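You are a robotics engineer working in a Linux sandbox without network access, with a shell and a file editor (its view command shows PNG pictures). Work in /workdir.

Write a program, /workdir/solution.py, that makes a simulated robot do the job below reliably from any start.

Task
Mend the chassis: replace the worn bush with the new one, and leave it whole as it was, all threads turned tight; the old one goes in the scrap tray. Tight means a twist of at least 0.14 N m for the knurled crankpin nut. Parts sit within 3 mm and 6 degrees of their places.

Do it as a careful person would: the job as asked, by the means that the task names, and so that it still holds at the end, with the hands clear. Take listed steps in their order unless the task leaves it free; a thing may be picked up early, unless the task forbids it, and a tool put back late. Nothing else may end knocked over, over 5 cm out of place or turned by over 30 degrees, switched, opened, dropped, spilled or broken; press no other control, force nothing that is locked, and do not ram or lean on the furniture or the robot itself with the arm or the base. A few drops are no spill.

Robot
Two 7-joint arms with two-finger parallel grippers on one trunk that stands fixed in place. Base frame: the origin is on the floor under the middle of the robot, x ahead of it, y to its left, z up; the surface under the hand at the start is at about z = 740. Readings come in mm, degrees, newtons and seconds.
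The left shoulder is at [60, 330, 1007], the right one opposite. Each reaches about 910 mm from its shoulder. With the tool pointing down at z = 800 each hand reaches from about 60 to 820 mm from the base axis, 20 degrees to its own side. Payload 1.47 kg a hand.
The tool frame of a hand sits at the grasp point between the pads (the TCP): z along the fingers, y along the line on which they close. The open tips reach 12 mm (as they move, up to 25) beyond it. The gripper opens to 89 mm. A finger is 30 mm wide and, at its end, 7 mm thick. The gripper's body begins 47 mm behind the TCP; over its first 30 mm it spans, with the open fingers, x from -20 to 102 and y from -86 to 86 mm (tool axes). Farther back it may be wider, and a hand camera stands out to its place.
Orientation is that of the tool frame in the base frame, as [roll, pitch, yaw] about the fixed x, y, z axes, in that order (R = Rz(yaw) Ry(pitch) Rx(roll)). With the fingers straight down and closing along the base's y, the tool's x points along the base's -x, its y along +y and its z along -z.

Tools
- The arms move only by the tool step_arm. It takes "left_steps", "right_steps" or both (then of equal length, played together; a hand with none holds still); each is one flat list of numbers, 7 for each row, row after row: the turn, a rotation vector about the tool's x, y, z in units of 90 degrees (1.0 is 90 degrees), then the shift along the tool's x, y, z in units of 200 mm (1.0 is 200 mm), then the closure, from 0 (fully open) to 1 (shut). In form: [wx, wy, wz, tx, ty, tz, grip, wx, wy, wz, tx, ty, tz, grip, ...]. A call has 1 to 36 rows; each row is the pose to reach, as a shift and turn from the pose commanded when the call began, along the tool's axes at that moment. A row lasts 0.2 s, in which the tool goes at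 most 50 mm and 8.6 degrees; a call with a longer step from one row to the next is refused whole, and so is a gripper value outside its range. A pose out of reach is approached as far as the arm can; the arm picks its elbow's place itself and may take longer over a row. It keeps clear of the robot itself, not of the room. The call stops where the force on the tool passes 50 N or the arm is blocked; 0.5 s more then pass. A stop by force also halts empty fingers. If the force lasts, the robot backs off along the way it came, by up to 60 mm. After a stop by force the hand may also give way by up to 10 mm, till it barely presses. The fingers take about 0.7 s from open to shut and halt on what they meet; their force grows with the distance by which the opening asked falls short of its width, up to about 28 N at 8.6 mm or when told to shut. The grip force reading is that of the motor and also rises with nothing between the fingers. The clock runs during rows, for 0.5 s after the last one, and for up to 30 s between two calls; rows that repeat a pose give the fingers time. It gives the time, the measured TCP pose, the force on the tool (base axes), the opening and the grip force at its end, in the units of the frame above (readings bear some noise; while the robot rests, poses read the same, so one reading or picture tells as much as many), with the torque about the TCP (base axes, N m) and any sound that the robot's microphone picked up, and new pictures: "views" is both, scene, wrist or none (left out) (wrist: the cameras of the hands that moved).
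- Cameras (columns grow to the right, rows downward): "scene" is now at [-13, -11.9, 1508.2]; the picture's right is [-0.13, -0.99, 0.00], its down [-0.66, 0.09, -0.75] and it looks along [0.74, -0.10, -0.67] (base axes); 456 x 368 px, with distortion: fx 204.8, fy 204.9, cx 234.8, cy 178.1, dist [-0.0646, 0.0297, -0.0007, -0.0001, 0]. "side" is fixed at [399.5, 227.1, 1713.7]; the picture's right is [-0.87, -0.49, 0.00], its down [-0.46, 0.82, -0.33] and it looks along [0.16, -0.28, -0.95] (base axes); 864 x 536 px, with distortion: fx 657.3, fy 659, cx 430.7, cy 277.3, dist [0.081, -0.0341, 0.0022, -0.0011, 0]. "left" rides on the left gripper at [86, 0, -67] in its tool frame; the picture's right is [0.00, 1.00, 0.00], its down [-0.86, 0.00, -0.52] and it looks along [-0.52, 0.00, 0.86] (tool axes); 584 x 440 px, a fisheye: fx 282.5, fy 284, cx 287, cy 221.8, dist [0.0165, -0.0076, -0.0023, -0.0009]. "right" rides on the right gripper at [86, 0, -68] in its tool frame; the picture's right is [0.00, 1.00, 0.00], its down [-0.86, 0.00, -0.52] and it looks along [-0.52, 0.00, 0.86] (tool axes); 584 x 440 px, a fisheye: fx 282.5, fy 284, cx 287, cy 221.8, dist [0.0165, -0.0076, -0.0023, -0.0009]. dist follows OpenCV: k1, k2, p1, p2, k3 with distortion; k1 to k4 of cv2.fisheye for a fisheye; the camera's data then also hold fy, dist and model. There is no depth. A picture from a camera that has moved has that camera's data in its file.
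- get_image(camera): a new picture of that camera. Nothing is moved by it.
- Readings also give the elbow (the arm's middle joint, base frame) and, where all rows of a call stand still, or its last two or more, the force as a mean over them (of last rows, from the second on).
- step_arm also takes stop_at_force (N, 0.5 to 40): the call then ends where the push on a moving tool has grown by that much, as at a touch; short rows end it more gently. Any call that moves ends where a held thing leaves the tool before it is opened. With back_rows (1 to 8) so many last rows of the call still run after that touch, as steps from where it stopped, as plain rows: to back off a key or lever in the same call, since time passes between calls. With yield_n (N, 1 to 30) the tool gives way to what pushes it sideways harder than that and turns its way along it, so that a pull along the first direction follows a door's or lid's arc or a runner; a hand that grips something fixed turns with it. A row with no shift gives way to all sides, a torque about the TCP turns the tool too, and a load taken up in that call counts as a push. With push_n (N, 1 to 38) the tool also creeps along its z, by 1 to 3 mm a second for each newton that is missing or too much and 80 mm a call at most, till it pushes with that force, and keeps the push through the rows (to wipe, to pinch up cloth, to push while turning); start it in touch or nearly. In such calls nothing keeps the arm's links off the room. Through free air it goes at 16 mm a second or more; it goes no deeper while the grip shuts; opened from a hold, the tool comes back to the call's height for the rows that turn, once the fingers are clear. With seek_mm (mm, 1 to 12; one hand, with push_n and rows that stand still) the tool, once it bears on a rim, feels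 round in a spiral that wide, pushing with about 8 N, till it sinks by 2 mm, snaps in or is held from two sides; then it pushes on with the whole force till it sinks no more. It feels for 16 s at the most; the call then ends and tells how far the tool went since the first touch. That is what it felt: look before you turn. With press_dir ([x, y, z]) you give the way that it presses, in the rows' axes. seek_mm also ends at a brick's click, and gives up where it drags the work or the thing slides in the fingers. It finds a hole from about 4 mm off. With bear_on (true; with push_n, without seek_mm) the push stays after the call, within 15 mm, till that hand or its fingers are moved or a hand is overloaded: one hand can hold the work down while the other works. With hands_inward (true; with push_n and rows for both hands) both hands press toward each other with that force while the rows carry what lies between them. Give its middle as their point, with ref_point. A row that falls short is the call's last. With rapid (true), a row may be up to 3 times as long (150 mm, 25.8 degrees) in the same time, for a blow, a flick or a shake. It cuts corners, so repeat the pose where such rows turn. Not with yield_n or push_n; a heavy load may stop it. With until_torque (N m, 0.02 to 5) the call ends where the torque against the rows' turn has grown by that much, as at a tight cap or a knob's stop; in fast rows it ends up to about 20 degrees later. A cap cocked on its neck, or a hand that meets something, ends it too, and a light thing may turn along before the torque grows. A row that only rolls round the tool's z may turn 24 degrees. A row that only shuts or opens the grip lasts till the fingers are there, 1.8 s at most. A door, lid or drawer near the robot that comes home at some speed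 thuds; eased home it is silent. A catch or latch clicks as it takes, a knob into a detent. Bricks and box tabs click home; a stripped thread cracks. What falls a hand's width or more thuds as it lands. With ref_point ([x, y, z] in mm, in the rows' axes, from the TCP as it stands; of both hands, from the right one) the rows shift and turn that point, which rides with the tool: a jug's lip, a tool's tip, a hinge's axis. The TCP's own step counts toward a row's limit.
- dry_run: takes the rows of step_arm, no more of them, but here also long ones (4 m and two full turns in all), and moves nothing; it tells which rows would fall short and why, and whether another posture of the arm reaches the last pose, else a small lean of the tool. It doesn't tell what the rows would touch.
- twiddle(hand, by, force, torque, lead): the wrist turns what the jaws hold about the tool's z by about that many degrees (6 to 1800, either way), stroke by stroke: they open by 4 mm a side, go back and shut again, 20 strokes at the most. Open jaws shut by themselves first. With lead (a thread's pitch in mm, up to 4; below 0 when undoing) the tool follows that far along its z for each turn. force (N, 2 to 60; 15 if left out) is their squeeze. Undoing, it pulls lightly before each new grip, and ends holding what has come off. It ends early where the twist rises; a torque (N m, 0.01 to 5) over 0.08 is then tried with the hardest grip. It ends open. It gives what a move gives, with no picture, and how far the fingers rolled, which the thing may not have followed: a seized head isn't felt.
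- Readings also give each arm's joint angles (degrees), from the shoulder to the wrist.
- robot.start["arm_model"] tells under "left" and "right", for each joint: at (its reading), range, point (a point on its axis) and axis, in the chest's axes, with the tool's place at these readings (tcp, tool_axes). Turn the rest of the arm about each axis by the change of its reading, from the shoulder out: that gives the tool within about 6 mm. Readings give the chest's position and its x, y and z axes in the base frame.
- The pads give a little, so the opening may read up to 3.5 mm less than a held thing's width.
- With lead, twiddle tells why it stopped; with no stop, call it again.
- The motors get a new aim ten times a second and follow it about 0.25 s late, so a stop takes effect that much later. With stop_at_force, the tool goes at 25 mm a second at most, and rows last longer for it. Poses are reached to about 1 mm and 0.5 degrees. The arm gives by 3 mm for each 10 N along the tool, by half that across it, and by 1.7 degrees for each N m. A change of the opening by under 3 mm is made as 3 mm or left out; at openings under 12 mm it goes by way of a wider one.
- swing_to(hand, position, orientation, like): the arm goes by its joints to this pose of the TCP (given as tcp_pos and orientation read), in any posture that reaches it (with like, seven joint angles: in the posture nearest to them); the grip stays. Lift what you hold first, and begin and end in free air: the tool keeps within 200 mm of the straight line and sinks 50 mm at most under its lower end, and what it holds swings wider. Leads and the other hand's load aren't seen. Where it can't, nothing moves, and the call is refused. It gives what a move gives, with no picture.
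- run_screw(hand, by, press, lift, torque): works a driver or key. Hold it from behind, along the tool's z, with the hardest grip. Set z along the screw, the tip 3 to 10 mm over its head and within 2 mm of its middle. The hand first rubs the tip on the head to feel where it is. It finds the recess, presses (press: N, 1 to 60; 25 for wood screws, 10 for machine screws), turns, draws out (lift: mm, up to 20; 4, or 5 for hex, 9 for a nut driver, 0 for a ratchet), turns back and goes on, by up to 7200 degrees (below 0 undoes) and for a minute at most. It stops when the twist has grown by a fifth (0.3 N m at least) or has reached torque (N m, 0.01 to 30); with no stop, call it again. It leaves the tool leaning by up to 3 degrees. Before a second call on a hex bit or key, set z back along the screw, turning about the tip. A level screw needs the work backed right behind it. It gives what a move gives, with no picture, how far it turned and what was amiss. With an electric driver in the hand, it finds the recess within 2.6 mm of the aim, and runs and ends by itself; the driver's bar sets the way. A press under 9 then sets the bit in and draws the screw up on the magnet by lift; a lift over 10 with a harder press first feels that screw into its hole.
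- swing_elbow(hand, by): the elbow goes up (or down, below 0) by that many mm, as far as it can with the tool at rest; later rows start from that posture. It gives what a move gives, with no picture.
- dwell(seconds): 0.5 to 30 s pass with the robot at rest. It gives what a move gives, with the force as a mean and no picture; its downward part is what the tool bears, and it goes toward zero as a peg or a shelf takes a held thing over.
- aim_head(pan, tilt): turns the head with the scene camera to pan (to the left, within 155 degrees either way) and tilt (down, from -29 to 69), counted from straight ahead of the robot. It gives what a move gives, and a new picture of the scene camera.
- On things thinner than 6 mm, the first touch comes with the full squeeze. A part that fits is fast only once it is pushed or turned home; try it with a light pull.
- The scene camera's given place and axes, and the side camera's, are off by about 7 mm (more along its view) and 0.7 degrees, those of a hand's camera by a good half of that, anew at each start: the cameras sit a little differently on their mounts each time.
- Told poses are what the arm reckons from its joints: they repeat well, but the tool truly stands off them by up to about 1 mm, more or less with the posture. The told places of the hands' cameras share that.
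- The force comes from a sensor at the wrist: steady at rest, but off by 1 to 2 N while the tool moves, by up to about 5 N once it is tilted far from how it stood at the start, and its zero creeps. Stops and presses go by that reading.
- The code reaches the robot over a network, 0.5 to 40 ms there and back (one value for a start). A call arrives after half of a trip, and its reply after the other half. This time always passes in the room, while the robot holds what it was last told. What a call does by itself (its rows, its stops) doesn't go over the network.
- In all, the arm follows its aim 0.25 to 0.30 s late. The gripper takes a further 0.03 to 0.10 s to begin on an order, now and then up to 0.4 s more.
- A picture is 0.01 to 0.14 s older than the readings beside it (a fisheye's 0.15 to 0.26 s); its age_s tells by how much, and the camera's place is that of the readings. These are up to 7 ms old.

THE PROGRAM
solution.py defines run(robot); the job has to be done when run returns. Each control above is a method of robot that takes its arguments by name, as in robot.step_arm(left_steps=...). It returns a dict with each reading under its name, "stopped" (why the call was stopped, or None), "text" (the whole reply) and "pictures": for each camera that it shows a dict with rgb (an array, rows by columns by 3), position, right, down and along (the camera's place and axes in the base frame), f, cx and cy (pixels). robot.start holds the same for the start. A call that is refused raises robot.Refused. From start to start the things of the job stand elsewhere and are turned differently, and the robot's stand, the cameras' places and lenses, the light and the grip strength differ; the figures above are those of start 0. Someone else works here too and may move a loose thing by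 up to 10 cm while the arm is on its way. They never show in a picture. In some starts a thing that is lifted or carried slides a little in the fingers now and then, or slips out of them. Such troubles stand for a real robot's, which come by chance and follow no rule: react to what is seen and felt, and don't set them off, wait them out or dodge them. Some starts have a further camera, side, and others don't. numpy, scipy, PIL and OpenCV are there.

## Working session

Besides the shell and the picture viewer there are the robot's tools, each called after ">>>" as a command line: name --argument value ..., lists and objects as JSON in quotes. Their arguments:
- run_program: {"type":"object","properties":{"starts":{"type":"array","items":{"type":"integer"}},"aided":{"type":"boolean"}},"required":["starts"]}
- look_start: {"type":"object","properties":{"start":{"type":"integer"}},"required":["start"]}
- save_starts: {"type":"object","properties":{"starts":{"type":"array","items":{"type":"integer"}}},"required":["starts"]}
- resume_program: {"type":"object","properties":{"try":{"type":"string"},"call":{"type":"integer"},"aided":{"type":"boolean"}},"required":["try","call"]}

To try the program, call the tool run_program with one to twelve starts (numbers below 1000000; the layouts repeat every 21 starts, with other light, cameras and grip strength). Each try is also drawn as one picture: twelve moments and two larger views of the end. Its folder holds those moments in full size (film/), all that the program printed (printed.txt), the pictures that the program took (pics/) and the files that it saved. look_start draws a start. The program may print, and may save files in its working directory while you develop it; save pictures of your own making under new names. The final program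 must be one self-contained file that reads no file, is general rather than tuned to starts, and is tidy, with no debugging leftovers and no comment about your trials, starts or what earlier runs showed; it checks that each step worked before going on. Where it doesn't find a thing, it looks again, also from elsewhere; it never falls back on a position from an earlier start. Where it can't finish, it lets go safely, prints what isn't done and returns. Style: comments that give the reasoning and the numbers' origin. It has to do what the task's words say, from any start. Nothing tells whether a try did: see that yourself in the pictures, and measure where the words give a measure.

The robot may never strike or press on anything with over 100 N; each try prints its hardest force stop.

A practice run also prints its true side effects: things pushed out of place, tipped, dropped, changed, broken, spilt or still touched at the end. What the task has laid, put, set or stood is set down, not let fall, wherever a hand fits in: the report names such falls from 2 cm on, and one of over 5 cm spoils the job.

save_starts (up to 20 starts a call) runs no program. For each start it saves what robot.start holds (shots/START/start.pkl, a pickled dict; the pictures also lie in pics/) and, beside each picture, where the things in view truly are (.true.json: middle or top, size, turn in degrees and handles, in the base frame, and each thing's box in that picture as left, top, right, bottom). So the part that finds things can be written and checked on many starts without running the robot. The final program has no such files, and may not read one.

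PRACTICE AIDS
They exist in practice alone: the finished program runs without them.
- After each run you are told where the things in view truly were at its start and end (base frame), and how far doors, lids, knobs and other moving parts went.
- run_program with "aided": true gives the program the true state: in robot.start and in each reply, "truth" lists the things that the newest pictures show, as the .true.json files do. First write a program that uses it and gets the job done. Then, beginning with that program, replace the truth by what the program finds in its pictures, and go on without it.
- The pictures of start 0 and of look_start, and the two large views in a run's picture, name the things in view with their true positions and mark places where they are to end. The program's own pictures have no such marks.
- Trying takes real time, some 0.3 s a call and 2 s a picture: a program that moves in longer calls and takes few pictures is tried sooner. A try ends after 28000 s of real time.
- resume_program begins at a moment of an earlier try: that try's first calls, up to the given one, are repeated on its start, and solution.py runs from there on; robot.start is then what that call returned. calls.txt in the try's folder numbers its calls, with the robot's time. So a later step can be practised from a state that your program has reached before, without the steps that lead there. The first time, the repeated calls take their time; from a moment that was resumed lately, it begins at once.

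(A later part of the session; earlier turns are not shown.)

>>> run_program --starts '[0,1,4,6,8,9,12,13,14,17]' --aided true

```text
start 0: the program ran to its end; ended at 1655 s after 903 calls; force stops 0; side effects: none; picture: runs/021_start0/film.png
truly, at the start (base frame, mm): new bush middle [732.0, 236.0, 747.0], turned -63.0 degrees; crankpin bush middle [659.0, -120.0, 808.0], turned -90.0 degrees; short coupling rod middle [659.0, -20.0, 810.0], turned -90.0 degrees; knurled crankpin nut middle [659.0, 80.0, 822.0], turned -90.0 degrees; knurled crankpin nut middle [659.0, -120.0, 822.0], turned -90.0 degrees; worn bush middle [659.0, 80.0, 808.0], turned -90.0 degrees; tray top [521.0, -252.0, 744.0], turned -109.0 degrees; scrap tray middle [521.0, -252.0, 754.0], turned -109.0 degrees
truly, at the end (base frame, mm): new bush middle [658.0, 81.0, 823.0], turned -77.0 degrees; crankpin bush middle [660.0, -120.0, 808.0], turned -90.0 degrees; short coupling rod middle [645.0, -48.0, 818.0], turned -89.0 degrees; knurled crankpin nut middle [596.0, 113.0, 746.0], turned 117.0 degrees; knurled crankpin nut middle [634.0, -129.0, 807.0], turned -43.0 degrees; worn bush middle [659.0, 81.0, 808.0], turned -90.0 degrees; tray top [521.0, -252.0, 744.0], turned -109.0 degrees; scrap tray middle [521.0, -252.0, 754.0], turned -109.0 degrees; fire bar middle [445.0, -637.0, 764.0], turned 0.0 degrees; fire bar middle [445.0, -670.0, 764.0], turned 0.0 degrees; fire bar middle [445.0, -703.0, 764.0], turned 0.0 degrees
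[61] DROP left nut 30  [(array([-62.5,  33.3,   6. ]), 180), (array([   0.5, -199.7,   82. ]), 0)]
[81] Trouble: the fingers met something over the left nut.
[102] Trouble: the fingers met something over the left nut.
[123] Trouble: the fingers met something over the left nut.
[144] Trouble: the fingers met something over the left nut.
[165] Trouble: the fingers met something over the left nut.
[165] RESULT left nut False
[193] DROP right nut 20  [(array([-62.9, 233.4,   6. ]), 180), (array([-25.9,  -5.6,  67. ]), 71)]
[235] Trouble: the right nut is nowhere to be seen.
[278] Trouble: the right nut is nowhere to be seen.
[294] Trouble: the fingers did not find the right nut where it seemed to be.
[340] Trouble: the right nut is nowhere to be seen.
[383] Trouble: the right nut is nowhere to be seen.
[383] RESULT right nut False
[395] DROP rod 30  [(array([-13.7, -27.6,  78. ]), 5)]
[438] Trouble: the rod is nowhere to be seen.
[481] Trouble: the rod is nowhere to be seen.
[524] Trouble: the rod is nowhere to be seen.
[567] Trouble: the rod is nowhere to be seen.
[610] Trouble: the rod is nowhere to be seen.
[610] RESULT rod False
[618] Trouble: the two bushes look alike.
[628] Trouble: the two bushes look alike.
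[645] Trouble: the fingers met something over the worn bush.
[652] Trouble: the fingers met something over the worn bush.
[659] Trouble: the fingers met something over the worn bush.
[666] Trouble: the fingers met something over the worn bush.
[673] Trouble: the fingers met something over the worn bush.
[688] DROP new bush 10 moving [(array([-0.5,  1.3, 83. ]), 0)]
[730] Trouble: the new bush is nowhere to be seen.
[773] Trouble: the new bush is nowhere to be seen.
[816] Trouble: the new bush is nowhere to be seen.
[859] Trouble: the new bush is nowhere to be seen.
[902] Trouble: the new bush is nowhere to be seen.
[902] RESULT new bush False

start 1: the program crashed; ended at 129 s after 59 calls; force stops 0; side effects: none; picture: runs/021_start1/film.png
truly, at the start (base frame, mm): new bush middle [550.0, 226.0, 747.0], turned -43.0 degrees; crankpin bush middle [659.0, -70.0, 808.0], turned -90.0 degrees; short coupling rod middle [659.0, 30.0, 810.0], turned -90.0 degrees; knurled crankpin nut middle [659.0, 130.0, 822.0], turned -90.0 degrees; knurled crankpin nut middle [659.0, -70.0, 822.0], turned -90.0 degrees; worn bush middle [659.0, 130.0, 808.0], turned -90.0 degrees; tray top [512.0, -162.0, 744.0], turned -113.0 degrees; scrap tray middle [512.0, -162.0, 754.0], turned -113.0 degrees
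truly, at the end (base frame, mm): new bush middle [550.0, 226.0, 747.0], turned -43.0 degrees; crankpin bush middle [659.0, -70.0, 808.0], turned -90.0 degrees; short coupling rod middle [659.0, 30.0, 810.0], turned -90.0 degrees; knurled crankpin nut middle [547.0, 134.0, 754.0], turned 144.0 degrees; knurled crankpin nut middle [659.0, -70.0, 822.0], turned -90.0 degrees; worn bush middle [659.0, 130.0, 808.0], turned -90.0 degrees; tray top [512.0, -162.0, 744.0], turned -113.0 degrees; chassis leaflet middle [901.0, 0.0, 873.0], turned -92.0 degrees; scrap tray middle [512.0, -162.0, 754.0], turned -113.0 degrees; fire bar middle [445.0, -587.0, 764.0], turned 0.0 degrees; fire bar middle [445.0, -620.0, 764.0], turned 0.0 degrees; fire bar middle [445.0, -653.0, 764.0], turned 0.0 degrees; fire bar middle [445.0, -686.0, 764.0], turned 0.0 degrees
Traceback (most recent call last):
  File "solution.py", line 1378, in run
    for nut in job.nuts: test(nut, 'nut', lambda: off(nut), lambda: retake(nut))
                         ~~~~^^^^^^^^^^^^^^^^^^^^^^^^^^^^^^^^^^^^^^^^^^^^^^^^^^^
  File "solution.py", line 1368, in test
    drop(part, key)
    ~~~~^^^^^^^^^^^
  File "solution.py", line 1357, in drop
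    arm.go(arm.tcp + at(d * unit(a), 0)); arm.open(part.lie.width + 14)
    ~~~~~~^^^^^^^^^^^^^^^^^^^^^^^^^^^^^^
  File "solution.py", line 616, in go
    raise Trouble(f"the {self.name} hand fell short of {place.round()}: {stopped or 'out of reach'}")
<run_path>.Trouble: the left hand fell short of [634. 128. 875.]: stopped in row 1 (left hand): the held thing left the tool; the commanded pose is now the measured one

start 4: the program ran to its end; ended at 622 s after 415 calls; force stops 0; side effects: none; picture: runs/021_start4/film.png
truly, at the start (base frame, mm): new bush middle [506.0, 106.0, 747.0], turned -176.0 degrees; crankpin bush middle [609.0, -20.0, 808.0], turned -90.0 degrees; short coupling rod middle [609.0, 80.0, 810.0], turned -90.0 degrees; knurled crankpin nut middle [609.0, 180.0, 822.0], turned -90.0 degrees; knurled crankpin nut middle [609.0, -20.0, 822.0], turned -90.0 degrees; worn bush middle [609.0, 180.0, 808.0], turned -90.0 degrees; tray top [495.0, -251.0, 744.0], turned -91.0 degrees; scrap tray middle [495.0, -251.0, 754.0], turned -91.0 degrees
truly, at the end (base frame, mm): new bush middle [504.0, 106.0, 747.0], turned -179.0 degrees; crankpin bush middle [609.0, -20.0, 808.0], turned -90.0 degrees; short coupling rod middle [525.0, 110.0, 749.0], turned -108.0 degrees; knurled crankpin nut middle [491.0, 250.0, 746.0], turned 34.0 degrees; knurled crankpin nut middle [471.0, -70.0, 746.0], turned -26.0 degrees; worn bush middle [498.0, -252.0, 751.0], turned -96.0 degrees; tray top [495.0, -251.0, 744.0], turned -91.0 degrees; scrap tray middle [495.0, -251.0, 754.0], turned -91.0 degrees; fire bar middle [395.0, -537.0, 764.0], turned 0.0 degrees; fire bar middle [395.0, -570.0, 764.0], turned 0.0 degrees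; chassis leaflet middle [860.0, 176.0, 873.0], turned -92.0 degrees; fire bar middle [395.0, -603.0, 764.0], turned 0.0 degrees; fire bar middle [395.0, -636.0, 764.0], turned 0.0 degrees; fire bar middle [395.0, -669.0, 764.0], turned 0.0 degrees
[61] DROP left nut 0  [(array([ 0.2, -1.2, 90. ]), 0), (array([   0.2, -201.2,   82. ]), 0)]
[89] RESULT left nut True
[115] DROP right nut 0  [(array([-117.5,  270. ,    6. ]), 0), (array([ 0.5, -0. , 90. ]), 0)]
[141] RESULT right nut True
[154] DROP rod 40  [(array([-84.6,  29.4,   9. ]), 180)]
[175] Trouble: the fingers met something over the rod.
[197] Trouble: the fingers met something over the rod.
[218] Trouble: the fingers met something over the rod.
[238] Trouble: the fingers met something over the rod.
[258] Trouble: the fingers met something over the rod.
[258] RESULT rod False
[280] DROP worn bush 35  [(array([-93.8,  18.8,   7. ]), 180)]
[314] RESULT worn bush True
[325] Trouble: the fingers met something over the new bush.
[346] Trouble: the fingers met something over the new bush.
[369] Trouble: the fingers met something over the new bush.
[390] Trouble: the fingers met something over the new bush.
[411] Trouble: the fingers met something over the new bush.

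start 6: the program ran to its end; ended at 579 s after 333 calls; force stops 0; side effects: none; picture: runs/021_start6/film.png
truly, at the start (base frame, mm): new bush middle [661.0, 297.0, 747.0], turned -176.0 degrees; crankpin bush middle [609.0, -70.0, 808.0], turned -90.0 degrees; short coupling rod middle [609.0, 30.0, 810.0], turned -90.0 degrees; knurled crankpin nut middle [609.0, 130.0, 822.0], turned -90.0 degrees; knurled crankpin nut middle [609.0, -70.0, 822.0], turned -90.0 degrees; worn bush middle [609.0, 130.0, 808.0], turned -90.0 degrees; tray top [697.0, -333.0, 744.0], turned -121.0 degrees; scrap tray middle [697.0, -333.0, 754.0], turned -121.0 degrees
truly, at the end (base frame, mm): new bush middle [550.0, 189.0, 747.0], turned -78.0 degrees; crankpin bush middle [609.0, -70.0, 808.0], turned -90.0 degrees; short coupling rod middle [431.0, 10.0, 745.0], turned -102.0 degrees; knurled crankpin nut middle [490.0, 210.0, 746.0], turned -21.0 degrees; knurled crankpin nut middle [491.0, -150.0, 746.0], turned -29.0 degrees; worn bush middle [701.0, -333.0, 751.0], turned -151.0 degrees; tray top [697.0, -333.0, 744.0], turned -121.0 degrees; scrap tray middle [697.0, -333.0, 754.0], turned -121.0 degrees; fire bar middle [395.0, -587.0, 764.0], turned 0.0 degrees; fire bar middle [395.0, -620.0, 764.0], turned 0.0 degrees; fire bar middle [395.0, -653.0, 764.0], turned 0.0 degrees; fire bar middle [395.0, -686.0, 764.0], turned 0.0 degrees
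[61] DROP left nut 30 moving [(array([-94.7,  47.4,   6. ]), 0), (array([   0.3, -199.6,   82. ]), 0)]
[89] RESULT left nut True
[115] DROP right nut 0  [(array([-118.7,  280.2,    6. ]), 0), (array([ 0.3,  0.2, 90. ]), 0)]
[142] RESULT right nut True
[155] DROP rod 20  [(array([-97.7,  37.3,   5. ]), 0)]
[182] RESULT rod True
[202] DROP worn bush 0  [(array([ 0.3,  0.4, 68. ]), 0)]
[249] RESULT worn bush True
[264] DROP new bush 40  [(array([-17.7,  28.4,  65. ]), 10)]
[279] Trouble: the new bush lay askew.
[285] Trouble: the new bush came to bear at the wrong height.
[290] Trouble: the new bush came to bear at the wrong height.
[295] Trouble: the new bush came to bear at the wrong height.
[300] Trouble: the new bush came to bear at the wrong height.
[300] RESULT new bush False
[307] Trouble: the new bush came to bear at the wrong height.
[312] Trouble: the new bush came to bear at the wrong height.
[317] Trouble: the new bush came to bear at the wrong height.
[322] Trouble: the new bush came to bear at the wrong height.

start 8: the program ran to its end; ended at 511 s after 309 calls; force stops 1, the hardest at 50 N; side effects: none; picture: runs/021_start8/film.png
truly, at the start (base frame, mm): new bush middle [523.0, 308.0, 747.0], turned 137.0 degrees; crankpin bush middle [609.0, -20.0, 808.0], turned -90.0 degrees; short coupling rod middle [609.0, 80.0, 810.0], turned -90.0 degrees; knurled crankpin nut middle [609.0, 180.0, 822.0], turned -90.0 degrees; knurled crankpin nut middle [609.0, -20.0, 822.0], turned -90.0 degrees; worn bush middle [609.0, 180.0, 808.0], turned -90.0 degrees; tray top [600.0, -283.0, 744.0], turned -87.0 degrees; scrap tray middle [600.0, -283.0, 754.0], turned -87.0 degrees
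truly, at the end (base frame, mm): 
[61] DROP left nut 35 moving [(array([-146.3,   71.5,    6. ]), 180), (array([  -0.3, -200.5,   82. ]), 0)]
[90] RESULT left nut True
[116] DROP right nut 40 moving [(array([-139.2,  209.2,    6. ]), 180), (array([-71.2, -48.8,   6. ]), 180)]
[143] RESULT right nut True
[156] DROP rod 35  [(array([-79.2, -29.1,   5. ]), 180)]
[184] RESULT rod True
[205] DROP worn bush 35 moving []
[221] Trouble: the worn bush lay askew.
[262] RESULT worn bush True
[277] DROP new bush 25 moving []
[307] RESULT new bush True

start 9: the program ran to its end; ended at 610 s after 387 calls; force stops 0; side effects: none; picture: runs/021_start9/film.png
truly, at the start (base frame, mm): new bush middle [602.0, 143.0, 747.0], turned 6.0 degrees; crankpin bush middle [659.0, -20.0, 808.0], turned -90.0 degrees; short coupling rod middle [659.0, 80.0, 810.0], turned -90.0 degrees; knurled crankpin nut middle [659.0, 180.0, 822.0], turned -90.0 degrees; knurled crankpin nut middle [659.0, -20.0, 822.0], turned -90.0 degrees; worn bush middle [659.0, 180.0, 808.0], turned -90.0 degrees; tray top [635.0, -241.0, 744.0], turned -90.0 degrees; scrap tray middle [635.0, -241.0, 754.0], turned -90.0 degrees
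truly, at the end (base frame, mm): new bush middle [659.0, 180.0, 808.0], turned -5.0 degrees; crankpin bush middle [659.0, -20.0, 808.0], turned -90.0 degrees; short coupling rod middle [429.0, 71.0, 745.0], turned -94.0 degrees; knurled crankpin nut middle [530.0, 230.0, 746.0], turned -19.0 degrees; knurled crankpin nut middle [531.0, -70.0, 746.0], turned 30.0 degrees; worn bush middle [638.0, -242.0, 751.0], turned -130.0 degrees; tray top [635.0, -241.0, 744.0], turned -90.0 degrees; scrap tray middle [635.0, -241.0, 754.0], turned -90.0 degrees; fire bar middle [445.0, -537.0, 764.0], turned 0.0 degrees; fire bar middle [445.0, -570.0, 764.0], turned 0.0 degrees; fire bar middle [445.0, -603.0, 764.0], turned 0.0 degrees; fire bar middle [445.0, -636.0, 764.0], turned 0.0 degrees; fire bar middle [445.0, -669.0, 764.0], turned 0.0 degrees; chassis leaflet middle [907.0, 174.0, 873.0], turned -98.0 degrees
[61] DROP left nut 35  [(array([-116.2,  117.2,    6. ]), 0), (array([  -1.2, -199.8,   82. ]), 0)]
[89] RESULT left nut True
[115] DROP right nut 40  [(array([-129.1,  248.6,    6. ]), 0), (array([-97.1, -39.4,   6. ]), 0)]
[142] RESULT right nut True
[155] DROP rod 30  [(array([-98.6,  17.9,   5. ]), 180)]
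[182] RESULT rod True
[202] DROP worn bush 10  [(array([-97.2,  -4.8,   7. ]), 0)]
[252] RESULT worn bush True
[269] DROP new bush 30  [(array([-152.2,   31.2,   14. ]), 21)]
[308] Trouble: the new bush had to be turned over.
[349] Trouble: the new bush had to be turned over.
[385] RESULT new bush True

start 12: the program ran to its end; ended at 1461 s after 789 calls; force stops 0; side effects: cw bush worn was dropped, not set down; picture: runs/021_start12/film.png
truly, at the start (base frame, mm): new bush middle [458.0, 263.0, 747.0], turned -75.0 degrees; crankpin bush middle [609.0, -120.0, 808.0], turned -90.0 degrees; short coupling rod middle [609.0, -20.0, 810.0], turned -90.0 degrees; knurled crankpin nut middle [609.0, 80.0, 822.0], turned -90.0 degrees; knurled crankpin nut middle [609.0, -120.0, 822.0], turned -90.0 degrees; worn bush middle [609.0, 80.0, 808.0], turned -90.0 degrees; tray top [593.0, -336.0, 744.0], turned -81.0 degrees; scrap tray middle [593.0, -336.0, 754.0], turned -81.0 degrees
truly, at the end (base frame, mm): new bush middle [609.0, 80.0, 808.0], turned -77.0 degrees; crankpin bush middle [609.0, -120.0, 808.0], turned -90.0 degrees; short coupling rod middle [569.0, 14.0, 778.0], turned -62.0 degrees; knurled crankpin nut middle [489.0, 151.0, 746.0], turned 52.0 degrees; knurled crankpin nut middle [298.0, -229.0, 753.0], turned -162.0 degrees; worn bush middle [551.0, 119.0, 756.0], turned -68.0 degrees; tray top [593.0, -336.0, 744.0], turned -81.0 degrees; scrap tray middle [593.0, -336.0, 754.0], turned -81.0 degrees; fire bar middle [395.0, -637.0, 764.0], turned 0.0 degrees; chassis leaflet middle [859.0, -120.0, 873.0], turned -93.0 degrees; fire bar middle [395.0, -670.0, 764.0], turned 0.0 degrees
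[66] DROP left nut 0  [(array([-0.6,  0.7, 90. ]), 0), (array([  -0.6, -199.3,   82. ]), 0)]
[95] RESULT left nut True
[121] DROP right nut 35  [(array([-120.1,  271. ,    6. ]), 0), (array([-34.1,  16. ,  68. ]), 90)]
[137] Trouble: the fingers did not find the right nut where it seemed to be.
[182] Trouble: the right nut is nowhere to be seen.
[225] Trouble: the right nut is nowhere to be seen.
[268] Trouble: the right nut is nowhere to be seen.
[311] Trouble: the right nut is nowhere to be seen.
[311] RESULT right nut False
[323] DROP rod 25 moving [(array([-40.3,  34.3,  38. ]), 164)]
[389] Trouble: the rod was no longer in its place.
[414] Trouble: the rod was no longer in its place.
[440] Trouble: the rod was no longer in its place.
[465] Trouble: the rod was no longer in its place.
[491] Trouble: the rod was no longer in its place.
[491] RESULT rod False
[511] DROP worn bush 35  [(array([-58.6,  39.7,  16. ]), 24)]
[531] Trouble: the fingers met something over the worn bush.
[556] Trouble: the fingers met something over the worn bush.
[580] Trouble: the fingers met something over the worn bush.
[605] Trouble: the fingers met something over the worn bush.
[629] Trouble: the fingers met something over the worn bush.
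[629] RESULT worn bush False
[646] DROP new bush 25  [(array([-6.6, 27.7, 64. ]), 100)]
[664] Trouble: the new bush lay askew.
[705] Trouble: the new bush lay askew.
[755] Trouble: the new bush had to be turned over.
[787] RESULT new bush True

start 13: the program ran to its end; ended at 894 s after 521 calls; force stops 0; side effects: cw bush worn was dropped, not set down; picture: runs/021_start13/film.png
truly, at the start (base frame, mm): new bush middle [707.0, 363.0, 747.0], turned 107.0 degrees; crankpin bush middle [659.0, -70.0, 808.0], turned -90.0 degrees; short coupling rod middle [659.0, 30.0, 810.0], turned -90.0 degrees; knurled crankpin nut middle [659.0, 130.0, 822.0], turned -90.0 degrees; knurled crankpin nut middle [659.0, -70.0, 822.0], turned -90.0 degrees; worn bush middle [659.0, 130.0, 808.0], turned -90.0 degrees; tray top [647.0, -264.0, 744.0], turned -74.0 degrees; fire bar middle [445.0, -653.0, 764.0], turned 0.0 degrees; fire bar middle [445.0, -620.0, 764.0], turned 0.0 degrees; fire bar middle [445.0, -686.0, 764.0], turned 0.0 degrees; fire bar middle [445.0, -587.0, 764.0], turned 0.0 degrees; fire bar middle [445.0, -719.0, 764.0], turned 0.0 degrees; ashpan middle [452.0, -855.0, 765.0], turned -90.0 degrees
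truly, at the end (base frame, mm): 
[61] DROP left nut 35  [(array([-111.8,   -2.7,    6. ]), 180), (array([   0.2, -199.7,   82. ]), 0)]
[89] RESULT left nut True
[115] DROP right nut 25 moving []
[130] Trouble: the fingers did not find the right nut where it seemed to be.
[175] Trouble: the right nut is nowhere to be seen.
[218] Trouble: the right nut is nowhere to be seen.
[261] Trouble: the right nut is nowhere to be seen.
[304] Trouble: the right nut is nowhere to be seen.
[304] RESULT right nut False
[316] DROP rod 40  []
[348] RESULT rod True
[369] DROP worn bush 25 moving []
[386] Trouble: the worn bush does not show under the fingers.
[411] Trouble: the fingers met something over the worn bush.
[432] Trouble: the fingers met something over the worn bush.
[453] Trouble: the fingers met something over the worn bush.
[474] Trouble: the fingers met something over the worn bush.
[474] RESULT worn bush False
[492] DROP new bush 0  []
[519] RESULT new bush True

start 14: the program ran to its end; ended at 626 s after 397 calls; force stops 2, the hardest at 50 N; side effects: none; picture: runs/021_start14/film.png
truly, at the start (base frame, mm): new bush middle [637.0, 325.0, 747.0], turned 144.0 degrees; crankpin bush middle [659.0, -20.0, 808.0], turned -90.0 degrees; short coupling rod middle [659.0, 80.0, 810.0], turned -90.0 degrees; knurled crankpin nut middle [659.0, 180.0, 822.0], turned -90.0 degrees; knurled crankpin nut middle [659.0, -20.0, 822.0], turned -90.0 degrees; worn bush middle [659.0, 180.0, 808.0], turned -90.0 degrees; tray top [687.0, -282.0, 744.0], turned -74.0 degrees; scrap tray middle [687.0, -282.0, 754.0], turned -74.0 degrees
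truly, at the end (base frame, mm): new bush middle [614.0, 204.0, 748.0], turned 144.0 degrees; crankpin bush middle [659.0, -20.0, 808.0], turned -92.0 degrees; short coupling rod middle [490.0, 131.0, 745.0], turned -90.0 degrees; knurled crankpin nut middle [597.0, 184.0, 746.0], turned -152.0 degrees; knurled crankpin nut middle [529.0, -70.0, 746.0], turned 170.0 degrees; worn bush middle [690.0, -282.0, 751.0], turned 64.0 degrees; tray top [687.0, -282.0, 744.0], turned -74.0 degrees; scrap tray middle [687.0, -282.0, 754.0], turned -74.0 degrees; fire bar middle [445.0, -537.0, 764.0], turned 0.0 degrees; fire bar middle [445.0, -570.0, 764.0], turned 0.0 degrees; fire bar middle [445.0, -603.0, 764.0], turned 0.0 degrees; fire bar middle [445.0, -636.0, 764.0], turned 0.0 degrees; fire bar middle [445.0, -669.0, 764.0], turned 0.0 degrees; chassis leaflet middle [892.0, 153.0, 873.0], turned -79.0 degrees
[61] DROP left nut 30  [(array([-60.9,   4.1,   6. ]), 180), (array([   0.1, -199.9,   82. ]), 0)]
[77] Trouble: the left hand fell short of [599. 185. 802.]: stopped in row 2 (left hand): the force on the tool passed its limit at 50 N (the readings are from after the stop); the commanded pose is now the measured one.
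[87] Trouble: the fingers met something over the left nut.
[108] Trouble: the fingers met something over the left nut.
[125] Trouble: the left hand fell short of [598. 184. 802.]: stopped in row 2 (left hand): the force on the tool passed its limit at 50 N (the readings are from after the stop); the commanded pose is now the measured one.
[135] Trouble: the fingers met something over the left nut.
[135] RESULT left nut False
[163] DROP right nut 35 moving [(array([-60.8, 203.1,   6. ]), 180), (array([-64.8,  49.1,   6. ]), 180)]
[193] RESULT right nut True
[206] DROP rod 0  [(array([ 0.1, -1.4, 70. ]), 0)]
[234] RESULT rod True
[254] DROP worn bush 40 moving [(array([-94.9,  21.1,   7. ]), 180)]
[305] RESULT worn bush True
[323] DROP new bush 20  [(array([-35.9,  22.1,  11. ]), 144)]
[344] Trouble: the new bush was no longer in its place.
[357] Trouble: the new bush was no longer in its place.
[370] Trouble: the new bush was no longer in its place.
[383] Trouble: the new bush was no longer in its place.
[396] Trouble: the new bush was no longer in its place.
[396] RESULT new bush False

start 17: the program ran to its end; ended at 888 s after 466 calls; force stops 0; side effects: none; picture: runs/021_start17/film.png
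truly, at the start (base frame, mm): new bush middle [664.0, 380.0, 747.0], turned -138.0 degrees; crankpin bush middle [659.0, 30.0, 808.0], turned -90.0 degrees; short coupling rod middle [659.0, 130.0, 810.0], turned -90.0 degrees; knurled crankpin nut middle [659.0, 230.0, 822.0], turned -90.0 degrees; knurled crankpin nut middle [659.0, 30.0, 822.0], turned -90.0 degrees; worn bush middle [659.0, 230.0, 808.0], turned -90.0 degrees; tray top [530.0, -180.0, 744.0], turned -91.0 degrees; scrap tray middle [530.0, -180.0, 754.0], turned -91.0 degrees
truly, at the end (base frame, mm): 
[75] DROP left nut 30  [(array([-34.2,  36.4,  13. ]), 89), (array([  -0.2, -200.6,   82. ]), 0)]
[118] Trouble: the left nut is nowhere to be seen.
[161] Trouble: the left nut is nowhere to be seen.
[178] Trouble: the fingers did not find the left nut where it seemed to be.
[222] Trouble: the left nut is nowhere to be seen.
[265] Trouble: the left nut is nowhere to be seen.
[265] RESULT left nut False
[290] DROP right nut 40  [(array([-34.2, 236.8,  13. ]), 90), (array([-88.2,  12.8,   6. ]), 180)]
[318] RESULT right nut True
[330] DROP rod 35 moving []
[357] RESULT rod True
[373] DROP worn bush 10  []
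[388] Trouble: the worn bush lay askew.
[394] Trouble: the worn bush came to bear at the wrong height.
[399] Trouble: the worn bush came to bear at the wrong height.
[404] Trouble: the worn bush came to bear at the wrong height.
[410] Trouble: the worn bush came to bear at the wrong height.
[410] RESULT worn bush False
[415] Trouble: the worn bush came to bear at the wrong height.
[421] Trouble: the worn bush came to bear at the wrong height.
[428] Trouble: the worn bush came to bear at the wrong height.
[433] Trouble: the worn bush came to bear at the wrong height.
[441] Trouble: the worn bush came to bear at the wrong height.
[449] Trouble: the worn bush came to bear at the wrong height.
[456] Trouble: the worn bush came to bear at the wrong height.
```

```bash
cd /workdir && ls && cat build.sh && wc -l src/*.py && cat src/a_head.py src/b_view.py
```

```text
__pycache__
build.sh
crop.py
debug.py
dev.py
e1.py
e2.py
e3.py
e4.py
e5.py
e6.py
e7.py
e8.py
e9.py
final.py
k1.py
lg.sh
lib.py
lk.py
mk.sh
pics
runs
sheet.py
shots
slips.sh
solution.py
src
src_old
src_v1
start0
summ.py
t1.py
t10.py
t11.py
t2.py
t3.py
t4.py
t5.py
t6.py
t7.py
t8.py
t9.py
vis0.py
x1.py
x2.py
x3.py
x4.py
#!/bin/bash
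cd /workdir; cat src/[a-z]_*.py > final.py
if [ "$1" = final ]; then cp final.py solution.py; else cat final.py debug.py $1 > solution.py; fi
python -m py_compile solution.py && wc -l final.py
   86 src/a_head.py
  267 src/b_view.py
  131 src/c_things.py
  226 src/d_arm.py
  580 src/e_job.py
 1290 total
"""Mend the chassis: swap the worn crankpin bush for the new one.

The work follows the leaflet, first backwards and then forwards: both nuts off,
rod off, worn bush off and into the scrap tray, new bush on, rod on, both nuts
on and tight.  Lengths are in mm, angles in degrees, all in the base frame.

The fits catch a part that is at most 1.5 mm off, and the hand cameras are
mounted some 4 mm off, so each hand first calibrates its camera on the chassis.
Every loose part is looked for afresh just before it is taken, and is measured
in the fingers just before it is fitted, since it may have been moved or have
slid.
"""
import itertools
import math
from collections import namedtuple

import cv2
import numpy as np
from scipy.optimize import least_squares
from scipy.spatial.transform import Rotation

# The kit's sizes, measured in close views and by touch.  Heights count from the
# table's top, which the task gives.
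TABLE = 740.0
WHEEL_TOP = TABLE + 53.0        # the wheels' faces
HUB_TOP = TABLE + 61.4
SEAT = TABLE + 61.0             # the crank boss, on which a bush rests
ROD_SEAT = TABLE + 65.0         # a bush's flange, on which the rod rests
SHOULDER = TABLE + 76.5         # the crankpin's end, against which a nut tightens
THREAD_TOP = TABLE + 84.0       # here an undone nut rests; the stud is plain above
STUD_TOP = TABLE + 88.5         # flush with a tight nut's top
TRAY_FLOOR = TABLE + 4.0
WHEELBASE = 200.0               # also the distance between the rod's eyes
THROW = 36.0                    # from a wheel's hub to its crankpin
GREEN_RADIUS = 65.4             # the painted centre of a wheel
PITCH = 1.25                    # an M8 thread

# With the TCP at this height a held part clears the studs by 15 mm.
CARRY = STUD_TOP + 46.5
# The task asks for 0.14 N m, and the torque reading scatters by about 0.02.
TIGHT, TIGHT_ENOUGH = 0.22, 0.17


class Trouble(Exception):
    """A step did not work; the message says what was seen or felt."""


def wrap(angle):
    return (angle + 180.0) % 360.0 - 180.0


def heading(vector):
    return math.degrees(math.atan2(vector[1], vector[0]))


def unit(angle):
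    return np.array([math.cos(math.radians(angle)), math.sin(math.radians(angle))])


def at(xy, z):
    return np.array([xy[0], xy[1], z], float)


def turned(angle):
    return Rotation.from_euler("z", angle, degrees=True).as_matrix()


def length(vectors):
    return np.linalg.norm(vectors, axis=-1)


def ramp(values, zero, one):
    return np.clip((values - zero) / (one - zero), 0.0, 1.0)


def grid(centre, half, step, z):
    """Points on a level plane, indexed [x, y]."""
    xs, ys = (c + np.arange(-round(h / step), round(h / step) + 1) * step
              for c, h in zip(centre, np.broadcast_to(half, 2)))
    return np.stack(np.broadcast_arrays(xs[:, None], ys[None, :], float(z)), -1)


def tip_reach(opening):
    """How far the fingertips reach beyond the TCP, as felt on the table."""
    return float(np.interp(opening, [26, 34, 44, 60, 88.7], [25.0, 24.5, 23.7, 21.0, 12.0]))

# ---------------------------------------------------------------- pictures

class View:
    """A picture with its camera's geometry.

    mount is the camera's offset from its told pose (shift and rotation vector,
    camera axes).  hand is the TCP's position, axes and opening for a hand
    camera, so that what the gripper hides can be left out.
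    """

    def __init__(self, picture, mount=np.zeros(6), hand=None):
        self.picture, self.hand = picture, hand
        self.remount(mount)
        rgb = cv2.GaussianBlur(picture["rgb"].astype(np.float32), (0, 0), 0.7)
        # Colours are taken relative to the bare table, which fills most of the
        # space before the robot; this removes the colour cast and the exposure.
        bare = grid((430.0, 50.0), (180.0, 400.0), 12.0, TABLE).reshape(-1, 3)
        seen = self.sample(rgb, self.project(bare))[self.shows(bare)]
        if len(seen) < 30:
            seen = rgb.reshape(-1, 3)
        self.colour = rgb / np.maximum(np.median(seen, axis=0), 20.0).astype(np.float32)
        self.slopes = {}

    def remount(self, mount):
        told = np.array([self.picture[name] for name in ("right", "down", "along")], float)
        self.eye = np.array(self.picture["position"], float) + mount[:3] @ told
        self.axes = Rotation.from_rotvec(mount[3:], degrees=True).as_matrix().T @ told

    def project(self, points):
        """Pixels (column, row) of points, by OpenCV's two lens models."""
        lens = self.picture
        x, y, z = np.moveaxis((points - self.eye) @ self.axes.T, -1, 0)
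        k = lens.get("dist", np.zeros(5))
        if lens.get("model") == "fisheye":
            r = np.hypot(x, y) + 1e-9
            t = np.arctan2(r, z)
            scale = t * np.polyval([k[3], k[2], k[1], k[0], 1.0], t * t) / r
            u, v = x * scale, y * scale
        else:
            x, y = x / np.maximum(z, 1.0), y / np.maximum(z, 1.0)
            r2 = np.minimum(x * x + y * y, 4.0)
            scale = np.polyval([k[4], k[1], k[0], 1.0], r2)
            u = x * scale + 2 * k[2] * x * y + k[3] * (r2 + 2 * x * x)
            v = y * scale + 2 * k[3] * x * y + k[2] * (r2 + 2 * y * y)
        return np.stack([lens["cx"] + lens["f"] * u,
                         lens["cy"] + lens.get("fy", lens["f"]) * v], -1)

    @staticmethod
    def sample(image, pixels):
        table = np.clip(pixels, -9, 9999).astype(np.float32)
        table = table.reshape(-1, pixels.shape[-2], 2)
        values = cv2.remap(image, table, None, cv2.INTER_LINEAR)
        return values.reshape(pixels.shape[:-1] + image.shape[2:])

    def shows(self, points):
        """Which points lie in the picture, and not behind the camera's own gripper."""
        rows, columns = self.picture["rgb"].shape[:2]
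        u, v = np.moveaxis(self.project(points), -1, 0)
        rays = points - self.eye
        # The fisheyes' image circle ends about 60 degrees off their axis.
        inside = ((u > 2) & (u < columns - 3) & (v > 2) & (v < rows - 3)
                  & (rays @ self.axes[2] > 0.52 * length(rays)))
        if self.hand is None:
            return inside
        # The fingers stand in a slab 16 mm to each side of the tool's y-z plane.
        # A ray gets through beyond the tips, between the pads below the palm, or
        # outside the fingers, which thicken into their links.
        tcp, axes, opening = self.hand
        eye, rays = (self.eye - tcp) @ axes, rays @ axes
        run = np.maximum(-rays[..., 0], 1e-6)
        enters, leaves = (eye[0] - 16.0) / run, np.minimum((eye[0] + 16.0) / run, 1.0)
        depth = eye[2] + enters * rays[..., 2]
        behind = tip_reach(opening) - depth
        between = (np.abs(eye[1] + leaves * rays[..., 1]) < opening / 2) & (depth > -36.0)
        thickness = np.interp(behind, [0, 30, 40, 60], [10, 14, 26, 80])
        outside = np.abs(eye[1] + enters * rays[..., 1]) > opening / 2 + thickness
        return inside & ((enters > 1) | (behind < -1.0) | between | (outside & (behind < 60.0)))

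    def slope(self, channel):
        """Column and row derivatives, side by side, of what shows an edge best."""
        if channel not in self.slopes:
            r, g, b = np.moveaxis(self.colour, -1, 0)
            # Steel and table are often equally bright, so hue counts threefold.
            layers = {"green": [3 * (g - r)], "light": [g],
                      "any": [np.sqrt(g + 0.02) * 1.6, 3 * (b - g) / np.sqrt(g + 0.3)]}[channel]
            self.slopes[channel] = np.dstack(
                [cv2.Sobel(layer, cv2.CV_32F, dx, 1 - dx, scale=1 / 8)
                 for dx in (1, 0) for layer in layers])
        return self.slopes[channel]

    def tint(self, colour, points):
        """How much each point looks like the named material, from 0 to 1."""
        r, g, b = np.moveaxis(self.sample(self.colour, self.project(points)), -1, 0)
        # Shadows leave these two ratios within 0.01 of the table's zero.  Blue
        # is about 0.07 on steel and -0.16 on brass; red is about 0.39 on the
        # tray and -0.26 on the wheels.
        red, blue = (r - g) / (r + g + 0.02), (b - g) / (b + g + 0.02)
        unpainted = ramp(np.abs(red), 0.2, 0.12)
        return self.shows(points) * {
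            "steel": ramp(blue, 0.02, 0.045) * unpainted,
            "brass": ramp(blue, -0.04, -0.09) * unpainted,
            "dark": ramp(g, 0.5, 0.33) * unpainted,
            "red": ramp(red, 0.12, 0.25),
            "green": ramp(red, -0.07, -0.15)}[colour]


# ---------------------------------------------------------------- outlines
# An outline is an array of rows (point, tangent) in a part's own frame, whose
# origin is the middle of the part's underside.  Tangents run anticlockwise.

def ring(radius, z, towards=0.0, arc=360.0, x=0.0, spacing=2.0):
    count = max(16, int(math.radians(arc) * radius / spacing))
    a = np.radians(towards + arc * ((np.arange(count) + 0.5) / count - 0.5))
    return np.stack([x + radius * np.cos(a), radius * np.sin(a), z + 0 * a,
                     -np.sin(a), np.cos(a), 0 * a], -1)


def nut_outline(near):
    """near is the direction of the camera: only that side's lower edge shows."""
    return np.vstack([ring(12.7, 11.8, near + 180, 200), ring(12.5, 12.0, near, 140, spacing=4),
                      ring(13.0, 0.5, near, 160), ring(4.2, 12.0, spacing=1.0)])


def nut_on_rim_outline(near):
    """Its axis is its own x; the near face shows whole, the far one its upper edge."""
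    x = math.copysign(5.8, unit(near)[0])
    faces = np.vstack([ring(12.7, x), ring(4.2, x), ring(12.7, -x, 90.0, 180.0)])
    return faces[:, [2, 0, 1, 5, 3, 4]] + [0.0, 0.0, 13.0, 0.0, 0.0, 0.0]


def bush_outline(near):
    return np.vstack([ring(21.8, 3.8, near + 180, 200), ring(22.0, 0.3, near, 160),
                      ring(9.8, 13.8, near + 180, 180), ring(7.6, 13.8, spacing=1.5)])


def bush_over_outline(near):
    return np.vstack([ring(21.8, 13.8, near + 180, 200), ring(22.0, 10.3, near, 160),
                      ring(7.6, 13.8, spacing=1.5)])


def rod_outline(_near):
    x = np.arange(-70.0, 71.0, 7.0)
    sides = [np.stack(np.broadcast_arrays(x, y, 9.8, 1.0, 0.0, 0.0), -1) for y in (-7.9, 7.9)]
    ends = [part for x, outward in ((-100.0, 180.0), (100.0, 0.0))
            for part in (ring(17.9, 9.8, outward, 250, x, 3.0), ring(10.8, 10.0, x=x))]
    return np.vstack(sides + ends)


def edge_scores(view, outline, origins, axes, channel):
    """How well the picture bears out the outline (0 to 1) at each of many poses.

    The first pose tells which points are hidden, and how the edges run.
    """
    points = origins[:, None, :] + outline[:, :3] @ np.swapaxes(axes, 1, 2)
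    keep = view.shows(points[0])
    if keep.sum() < 12:
        return np.zeros(len(origins))
    points = points[:, keep]
    pixels = view.project(points)
    along = view.project(points[0] + 0.1 * outline[keep, 3:] @ axes[0].T) - pixels[0]
    tu, tv = (along / (length(along)[:, None] + 1e-9)).T[..., None]
    if channel == "groove":
        # A dark line: brighter a pixel and a half to either side.
        light, aside = view.colour[..., 1].copy(), 1.6 * np.hstack([tv, -tu])
        sides = np.minimum(view.sample(light, pixels + aside), view.sample(light, pixels - aside))
        strength = (sides - view.sample(light, pixels)) / (sides + 0.2) / 2
    else:
        du, dv = np.split(view.sample(view.slope(channel.strip("-")), pixels), 2, axis=-1)
        inward = du * tv - dv * tu
        if channel == "any":
            # Edges that run across the outline belong to something else.
            strength = length(inward) - 0.7 * length(du * tu + dv * tv)
        else:
            strength = inward[..., 0] * (-1 if channel[0] == "-" else 1)
    # Saturating keeps one glint from outweighing a whole faint edge.
    strength = np.maximum(strength, 0)
    return (strength / (strength + 0.12)).mean(axis=1)


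def search(score, guess, spans, steps, rounds=3):
    """The best parameters and their score, on a grid that is refined in rounds."""
    best, spans, steps = (np.array(a, float) for a in (guess, spans, steps))
    for _ in range(rounds):
        ranges = [np.arange(-round(s / d), round(s / d) + 1) * d for s, d in zip(spans, steps)]
        trials = best + np.array(list(itertools.product(*ranges)))
        # Batches bound the memory.  Each is led by the best guess so far.
        scores = np.concatenate([score(np.vstack([best, batch]))[1:]
                                 for batch in np.array_split(trials, len(trials) // 1500 + 1)])
        best = trials[np.argmax(scores)]
        spans, steps = np.minimum(spans, steps), steps / 3
    return best, float(scores.max())


def fit_level(view, outline, origin, turn, spans, channel="any"):
    """Fit an outline that lies level; returns (origin, turn, score).

    spans bound the shifts along its own three axes, and its turn.
    """
    def place(changes):
        return origin + changes[..., :3] @ turned(turn).T

    def score(changes):
        return edge_scores(view, outline, place(changes), turned(turn + changes[:, 3:]), channel)
    # An edge is two or three pixels wide: about 1 mm in a close view.
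    change, best = search(score, np.zeros(4), spans, np.maximum(np.divide(spans, 10.0), 0.7))
    return place(change), turn + change[3], best


def adjust(views, mount, hub, inward):
    """Fit a camera's mount and a wheel's place to its views; returns (mount, hub, pin).

    inward is the heading from this wheel to the other.  The marks are each
    wheel's green disc, its bare hub, and the dark groove around its stud.
    The unknowns are the mount (6), hub (2), inward, and the crank (2).
    """
    shapes = 2 * [(ring(GREEN_RADIUS, 0.0, spacing=4.0), "green"), (ring(11.1, 0.0), "-green"),
                  (ring(3.85, 0.0, spacing=0.7), "groove")]

    def marks(guess):
        hubs = guess[6:8], guess[6:8] + WHEELBASE * unit(guess[8])
        return [mark for xy in hubs
                for mark in (at(xy, WHEEL_TOP), at(xy, HUB_TOP), at(xy + guess[9:], STUD_TOP))]

    def scores(view, index, centres):
        outline, channel = shapes[index]
        return edge_scores(view, outline, centres, np.tile(np.eye(3), (len(centres), 1, 1)), channel)

    def misses(guess, sightings):
        for view in views:
            view.remount(guess[:6])
        centres = marks(guess)
        return np.array([view.project(centres[index]) - pixel for view, index, pixel in sightings])

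    def refine(guess, span, used):
        sightings = []
        for view, index in itertools.product(views, used):
            # A disc's height is left free, as the camera's own may still be off.
            spans = (span, span, span if index % 3 == 0 else 0.0)
            centre, best = search(lambda centres: scores(view, index, centres), marks(guess)[index],
                                  spans, (span / 7, span / 7, span / 4))
            if best > 0.25 and view.shows(centre):
                sightings.append((view, index, view.project(centre)))
        if len(sightings) < len(views):
            raise Trouble("the wheels do not show in the close views")
        # Weak ties hold the mount near its told pose, and all else near the guess.
        fit = least_squares(lambda trial: np.concatenate([
            misses(trial, sightings).ravel(), trial[:3] / 20, trial[3:6] / 2, (trial - guess)[6:] / 50]),
            guess, loss="soft_l1", f_scale=0.5).x
        agree = length(misses(fit, sightings)) < 1.5
        return fit, sum(good and index == 2 for good, (_, index, _) in zip(agree, sightings))

    # The large marks come first; then the groove is sought all round the hub.
    guess = np.concatenate([mount, hub, [inward, 0.0, 0.0]])
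    for view in views:
        view.remount(mount)
    for span, used in ((18.0, (0, 3)), (5.0, (0, 1, 3, 4))):
        guess, _ = refine(guess, span, used)
    cranks = np.array([(THROW + more) * unit(angle)
                       for angle in range(-180, 180) for more in (-1.5, -0.7, 0.0, 0.7, 1.5)])
    centres = np.column_stack([guess[6:8] + cranks, np.full(len(cranks), STUD_TOP)])
    guess[9:] = cranks[np.argmax(sum(scores(view, 2, centres) for view in views))]
    for span in (3.0, 1.5):
        guess, grooves = refine(guess, span, range(6))
    if grooves < 4:
        raise Trouble("the views of the crankpin do not agree")
    return guess[:6], guess[6:8], guess[6:8] + guess[9:]
```

```bash
cd /workdir && cat src/c_things.py
```

```text
# ---------------------------------------------------------------- things

class Thing:
    """Something that stands at xy, turned by turn, with its underside at z.

    Its shape is a list of upright boxes with rounded corners, each given as
    (x, half length, half width, rounding, height) in the thing's own frame.
    """

    def __init__(self, name, colour, boxes, xy=None):
        self.name, self.colour = name, colour
        self.xy, self.turn, self.z = xy, 0.0, TABLE
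        self.shape(boxes)

    def shape(self, boxes):
        self.boxes = np.array(boxes, float)
        self.height = self.boxes[:, 4].max()
        self.radius = (np.abs(self.boxes[:, 0]) + length(self.boxes[:, 1:3]) + self.boxes[:, 3]).max()
        self.round = not self.boxes[:, :3].any()

    def own_gap(self, points):
        """Level distance of points (own frame) from the boxes as high as they are."""
        gaps = []
        for x, half_length, half_width, rounding, height in self.boxes:
            beyond = np.abs(points[..., :2] - [x, 0.0]) - [half_length, half_width]
            gap = length(np.maximum(beyond, 0)) + np.minimum(beyond.max(axis=-1), 0) - rounding
            gaps.append(np.where(points[..., 2] <= height, gap, 999.0))
        return np.min(gaps, axis=0)

    def gap(self, points):
        return self.own_gap((points - at(self.xy, self.z)) @ turned(self.turn))

    def hides(self, view, points):
        """Which of these points lie within the thing or behind it."""
        rays = view.eye - points
        rises = [np.maximum(z - points[..., 2:], 0) / rays[..., 2:]
                 for z in self.z + np.linspace(0.0, self.height - 1, int(self.height / 8) + 2)]
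        return np.min([self.gap(points + rise * rays) for rise in rises], axis=0) < 4.0

    def match(self, points, tint):
        """The best (share, xy, turn) of the thing's plan in a grid of tints.

        share is the part of the plan that has the tint, less that of a band
        around it.  Of two like things the one nearer the last known place wins.
        """
        step = points[1, 0, 0] - points[0, 0, 0]
        plan = grid((0.0, 0.0), self.radius + 12.0, step, 0.0)
        distance = 0.0 if self.xy is None else length(points[..., :2] - self.xy)
        found = []
        for turn in [0.0] if self.round else self.turn + np.arange(-90.0, 90.0, 4.0):
            gap = self.own_gap(plan @ turned(turn))
            inside, band = gap < 0, (gap > 4) & (gap < 12)
            shares = cv2.filter2D(tint, -1, inside / inside.sum() - band / band.sum(),
                                  borderType=cv2.BORDER_CONSTANT)
            cell = np.unravel_index(np.argmax(shares - distance / 1500.0), shares.shape)
            found.append((float(shares[cell]), points[cell][:2], turn))
        return max(found, key=lambda each: each[0])


WHEELS = [(x, 0, 0, GREEN_RADIUS, 53) for x in (-100, 100)]
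# Wheels with their flanges, the frame, and the blocks that it lies on.
CHASSIS = [(-100, 0, 0, 80, 55), (100, 0, 0, 80, 55), (0, 200, 42, 0, 37), (0, 187, 64, 0, 22)]
HUB = [(0, 0, 0, 12, HUB_TOP - TABLE)]
CRANKPIN = [(0, 0, 0, 8, STUD_TOP - TABLE)]
TRAY = [(0, 65, 50, 0, 28)]

# A way in which a part can lie.  width is what the fingers close on.  grasp is
# the TCP's height over its underside: shut fingertips reach 25 mm, and stay 2 mm
# over the table or flange.  flips are the turns that right it, each with the
# hand's tilt and the height of the part's middle, before and after.
Lie = namedtuple("Lie", "boxes outline width grasp flips")
NUT = Lie([(0, 0, 0, 13, 12)], nut_outline, 26.0, 27.0, [])
BUSH = Lie([(0, 0, 0, 22, 4), (0, 0, 0, 10, 14)], bush_outline, 20.0, 31.0, [])
ROD = Lie([(0, 100, 8, 0, 10), (-100, 0, 0, 18, 10), (100, 0, 0, 18, 10)], rod_outline, 16.0, 27.0, [])
# A part topples by itself once its middle has passed over its edge: a nut after
# 65 degrees from its face or 25 from its rim, an upturned bush after 99.  The
# camera's side of the hand can be lowered by 33 degrees before it nears the table.
NUT_ON_RIM = Lie([(0, 0, 0, 13, 26)], nut_on_rim_outline, 26.0, 30.0, [((25, -30), (13, 12))])
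NUT_OVER = NUT._replace(flips=[((10, -70), (6, 13.8)), *NUT_ON_RIM.flips])
BUSH_OVER = Lie([(0, 0, 0, 22, 14)], bush_over_outline, 44.0, 27.0, [((33, -72), (12, 22))])


class Part(Thing):
    """A thing that the hands move.

    home and seat are its place and height on the chassis.  lies are the ways in
    which it can be seen to lie, the upright one first.
    """

    def __init__(self, name, colour, seat, *lies):
        super().__init__(name, colour, lies[0].boxes)
        self.seat, self.lies, self.lie = seat, lies, lies[0]
        self.home, self.home_turn, self.arm = None, 0.0, None
        self.on_pin = self.unsure = False

    def lay(self, lie):
        self.lie = lie
        self.shape(lie.boxes)

    def settle(self, z=None):
        """Note that the part is on its pin: on its seat, or at this height."""
        self.xy, self.turn, self.z, self.on_pin = self.home, self.home_turn, z or self.seat, True

    def lose(self):
        """Note that the part has fallen, so that its place and lie are unsure."""
        self.z, self.on_pin, self.unsure = TABLE, False, True
        self.lay(self.lies[0])

    def fit(self, view, spans, rise=0.0, lie=None, turn=None):
        """(origin, turn, score) of the part's outline near its supposed place."""
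        turn = self.turn if turn is None else turn
        outline = (lie or self.lie).outline(heading(view.eye[:2] - self.xy) - turn)
        return fit_level(view, outline, at(self.xy, self.z + rise), turn, spans)

    def measure(self, view):
        """Correct xy and turn by the outline; returns its score."""
        origin, self.turn, score = self.fit(view, (8, 8, 0, 0 if self.round else 4))
        self.xy = origin[:2]
        return score

    def tell_lie(self, views):
        """Take the lie whose outline the pictures bear out best; returns its score."""
        ways = [(lie, turn) for lie in self.lies
                for turn in (range(0, 180, 10) if lie is NUT_ON_RIM else [self.turn])]
        spans = (14, 14, 0, 0 if self.round else 6)
        scores = [np.mean([self.fit(view, spans, 0.0, *way)[2] for view in views]) for way in ways]
        lie, self.turn = ways[np.argmax(scores)]
        self.lay(lie)
        return max(scores)
```

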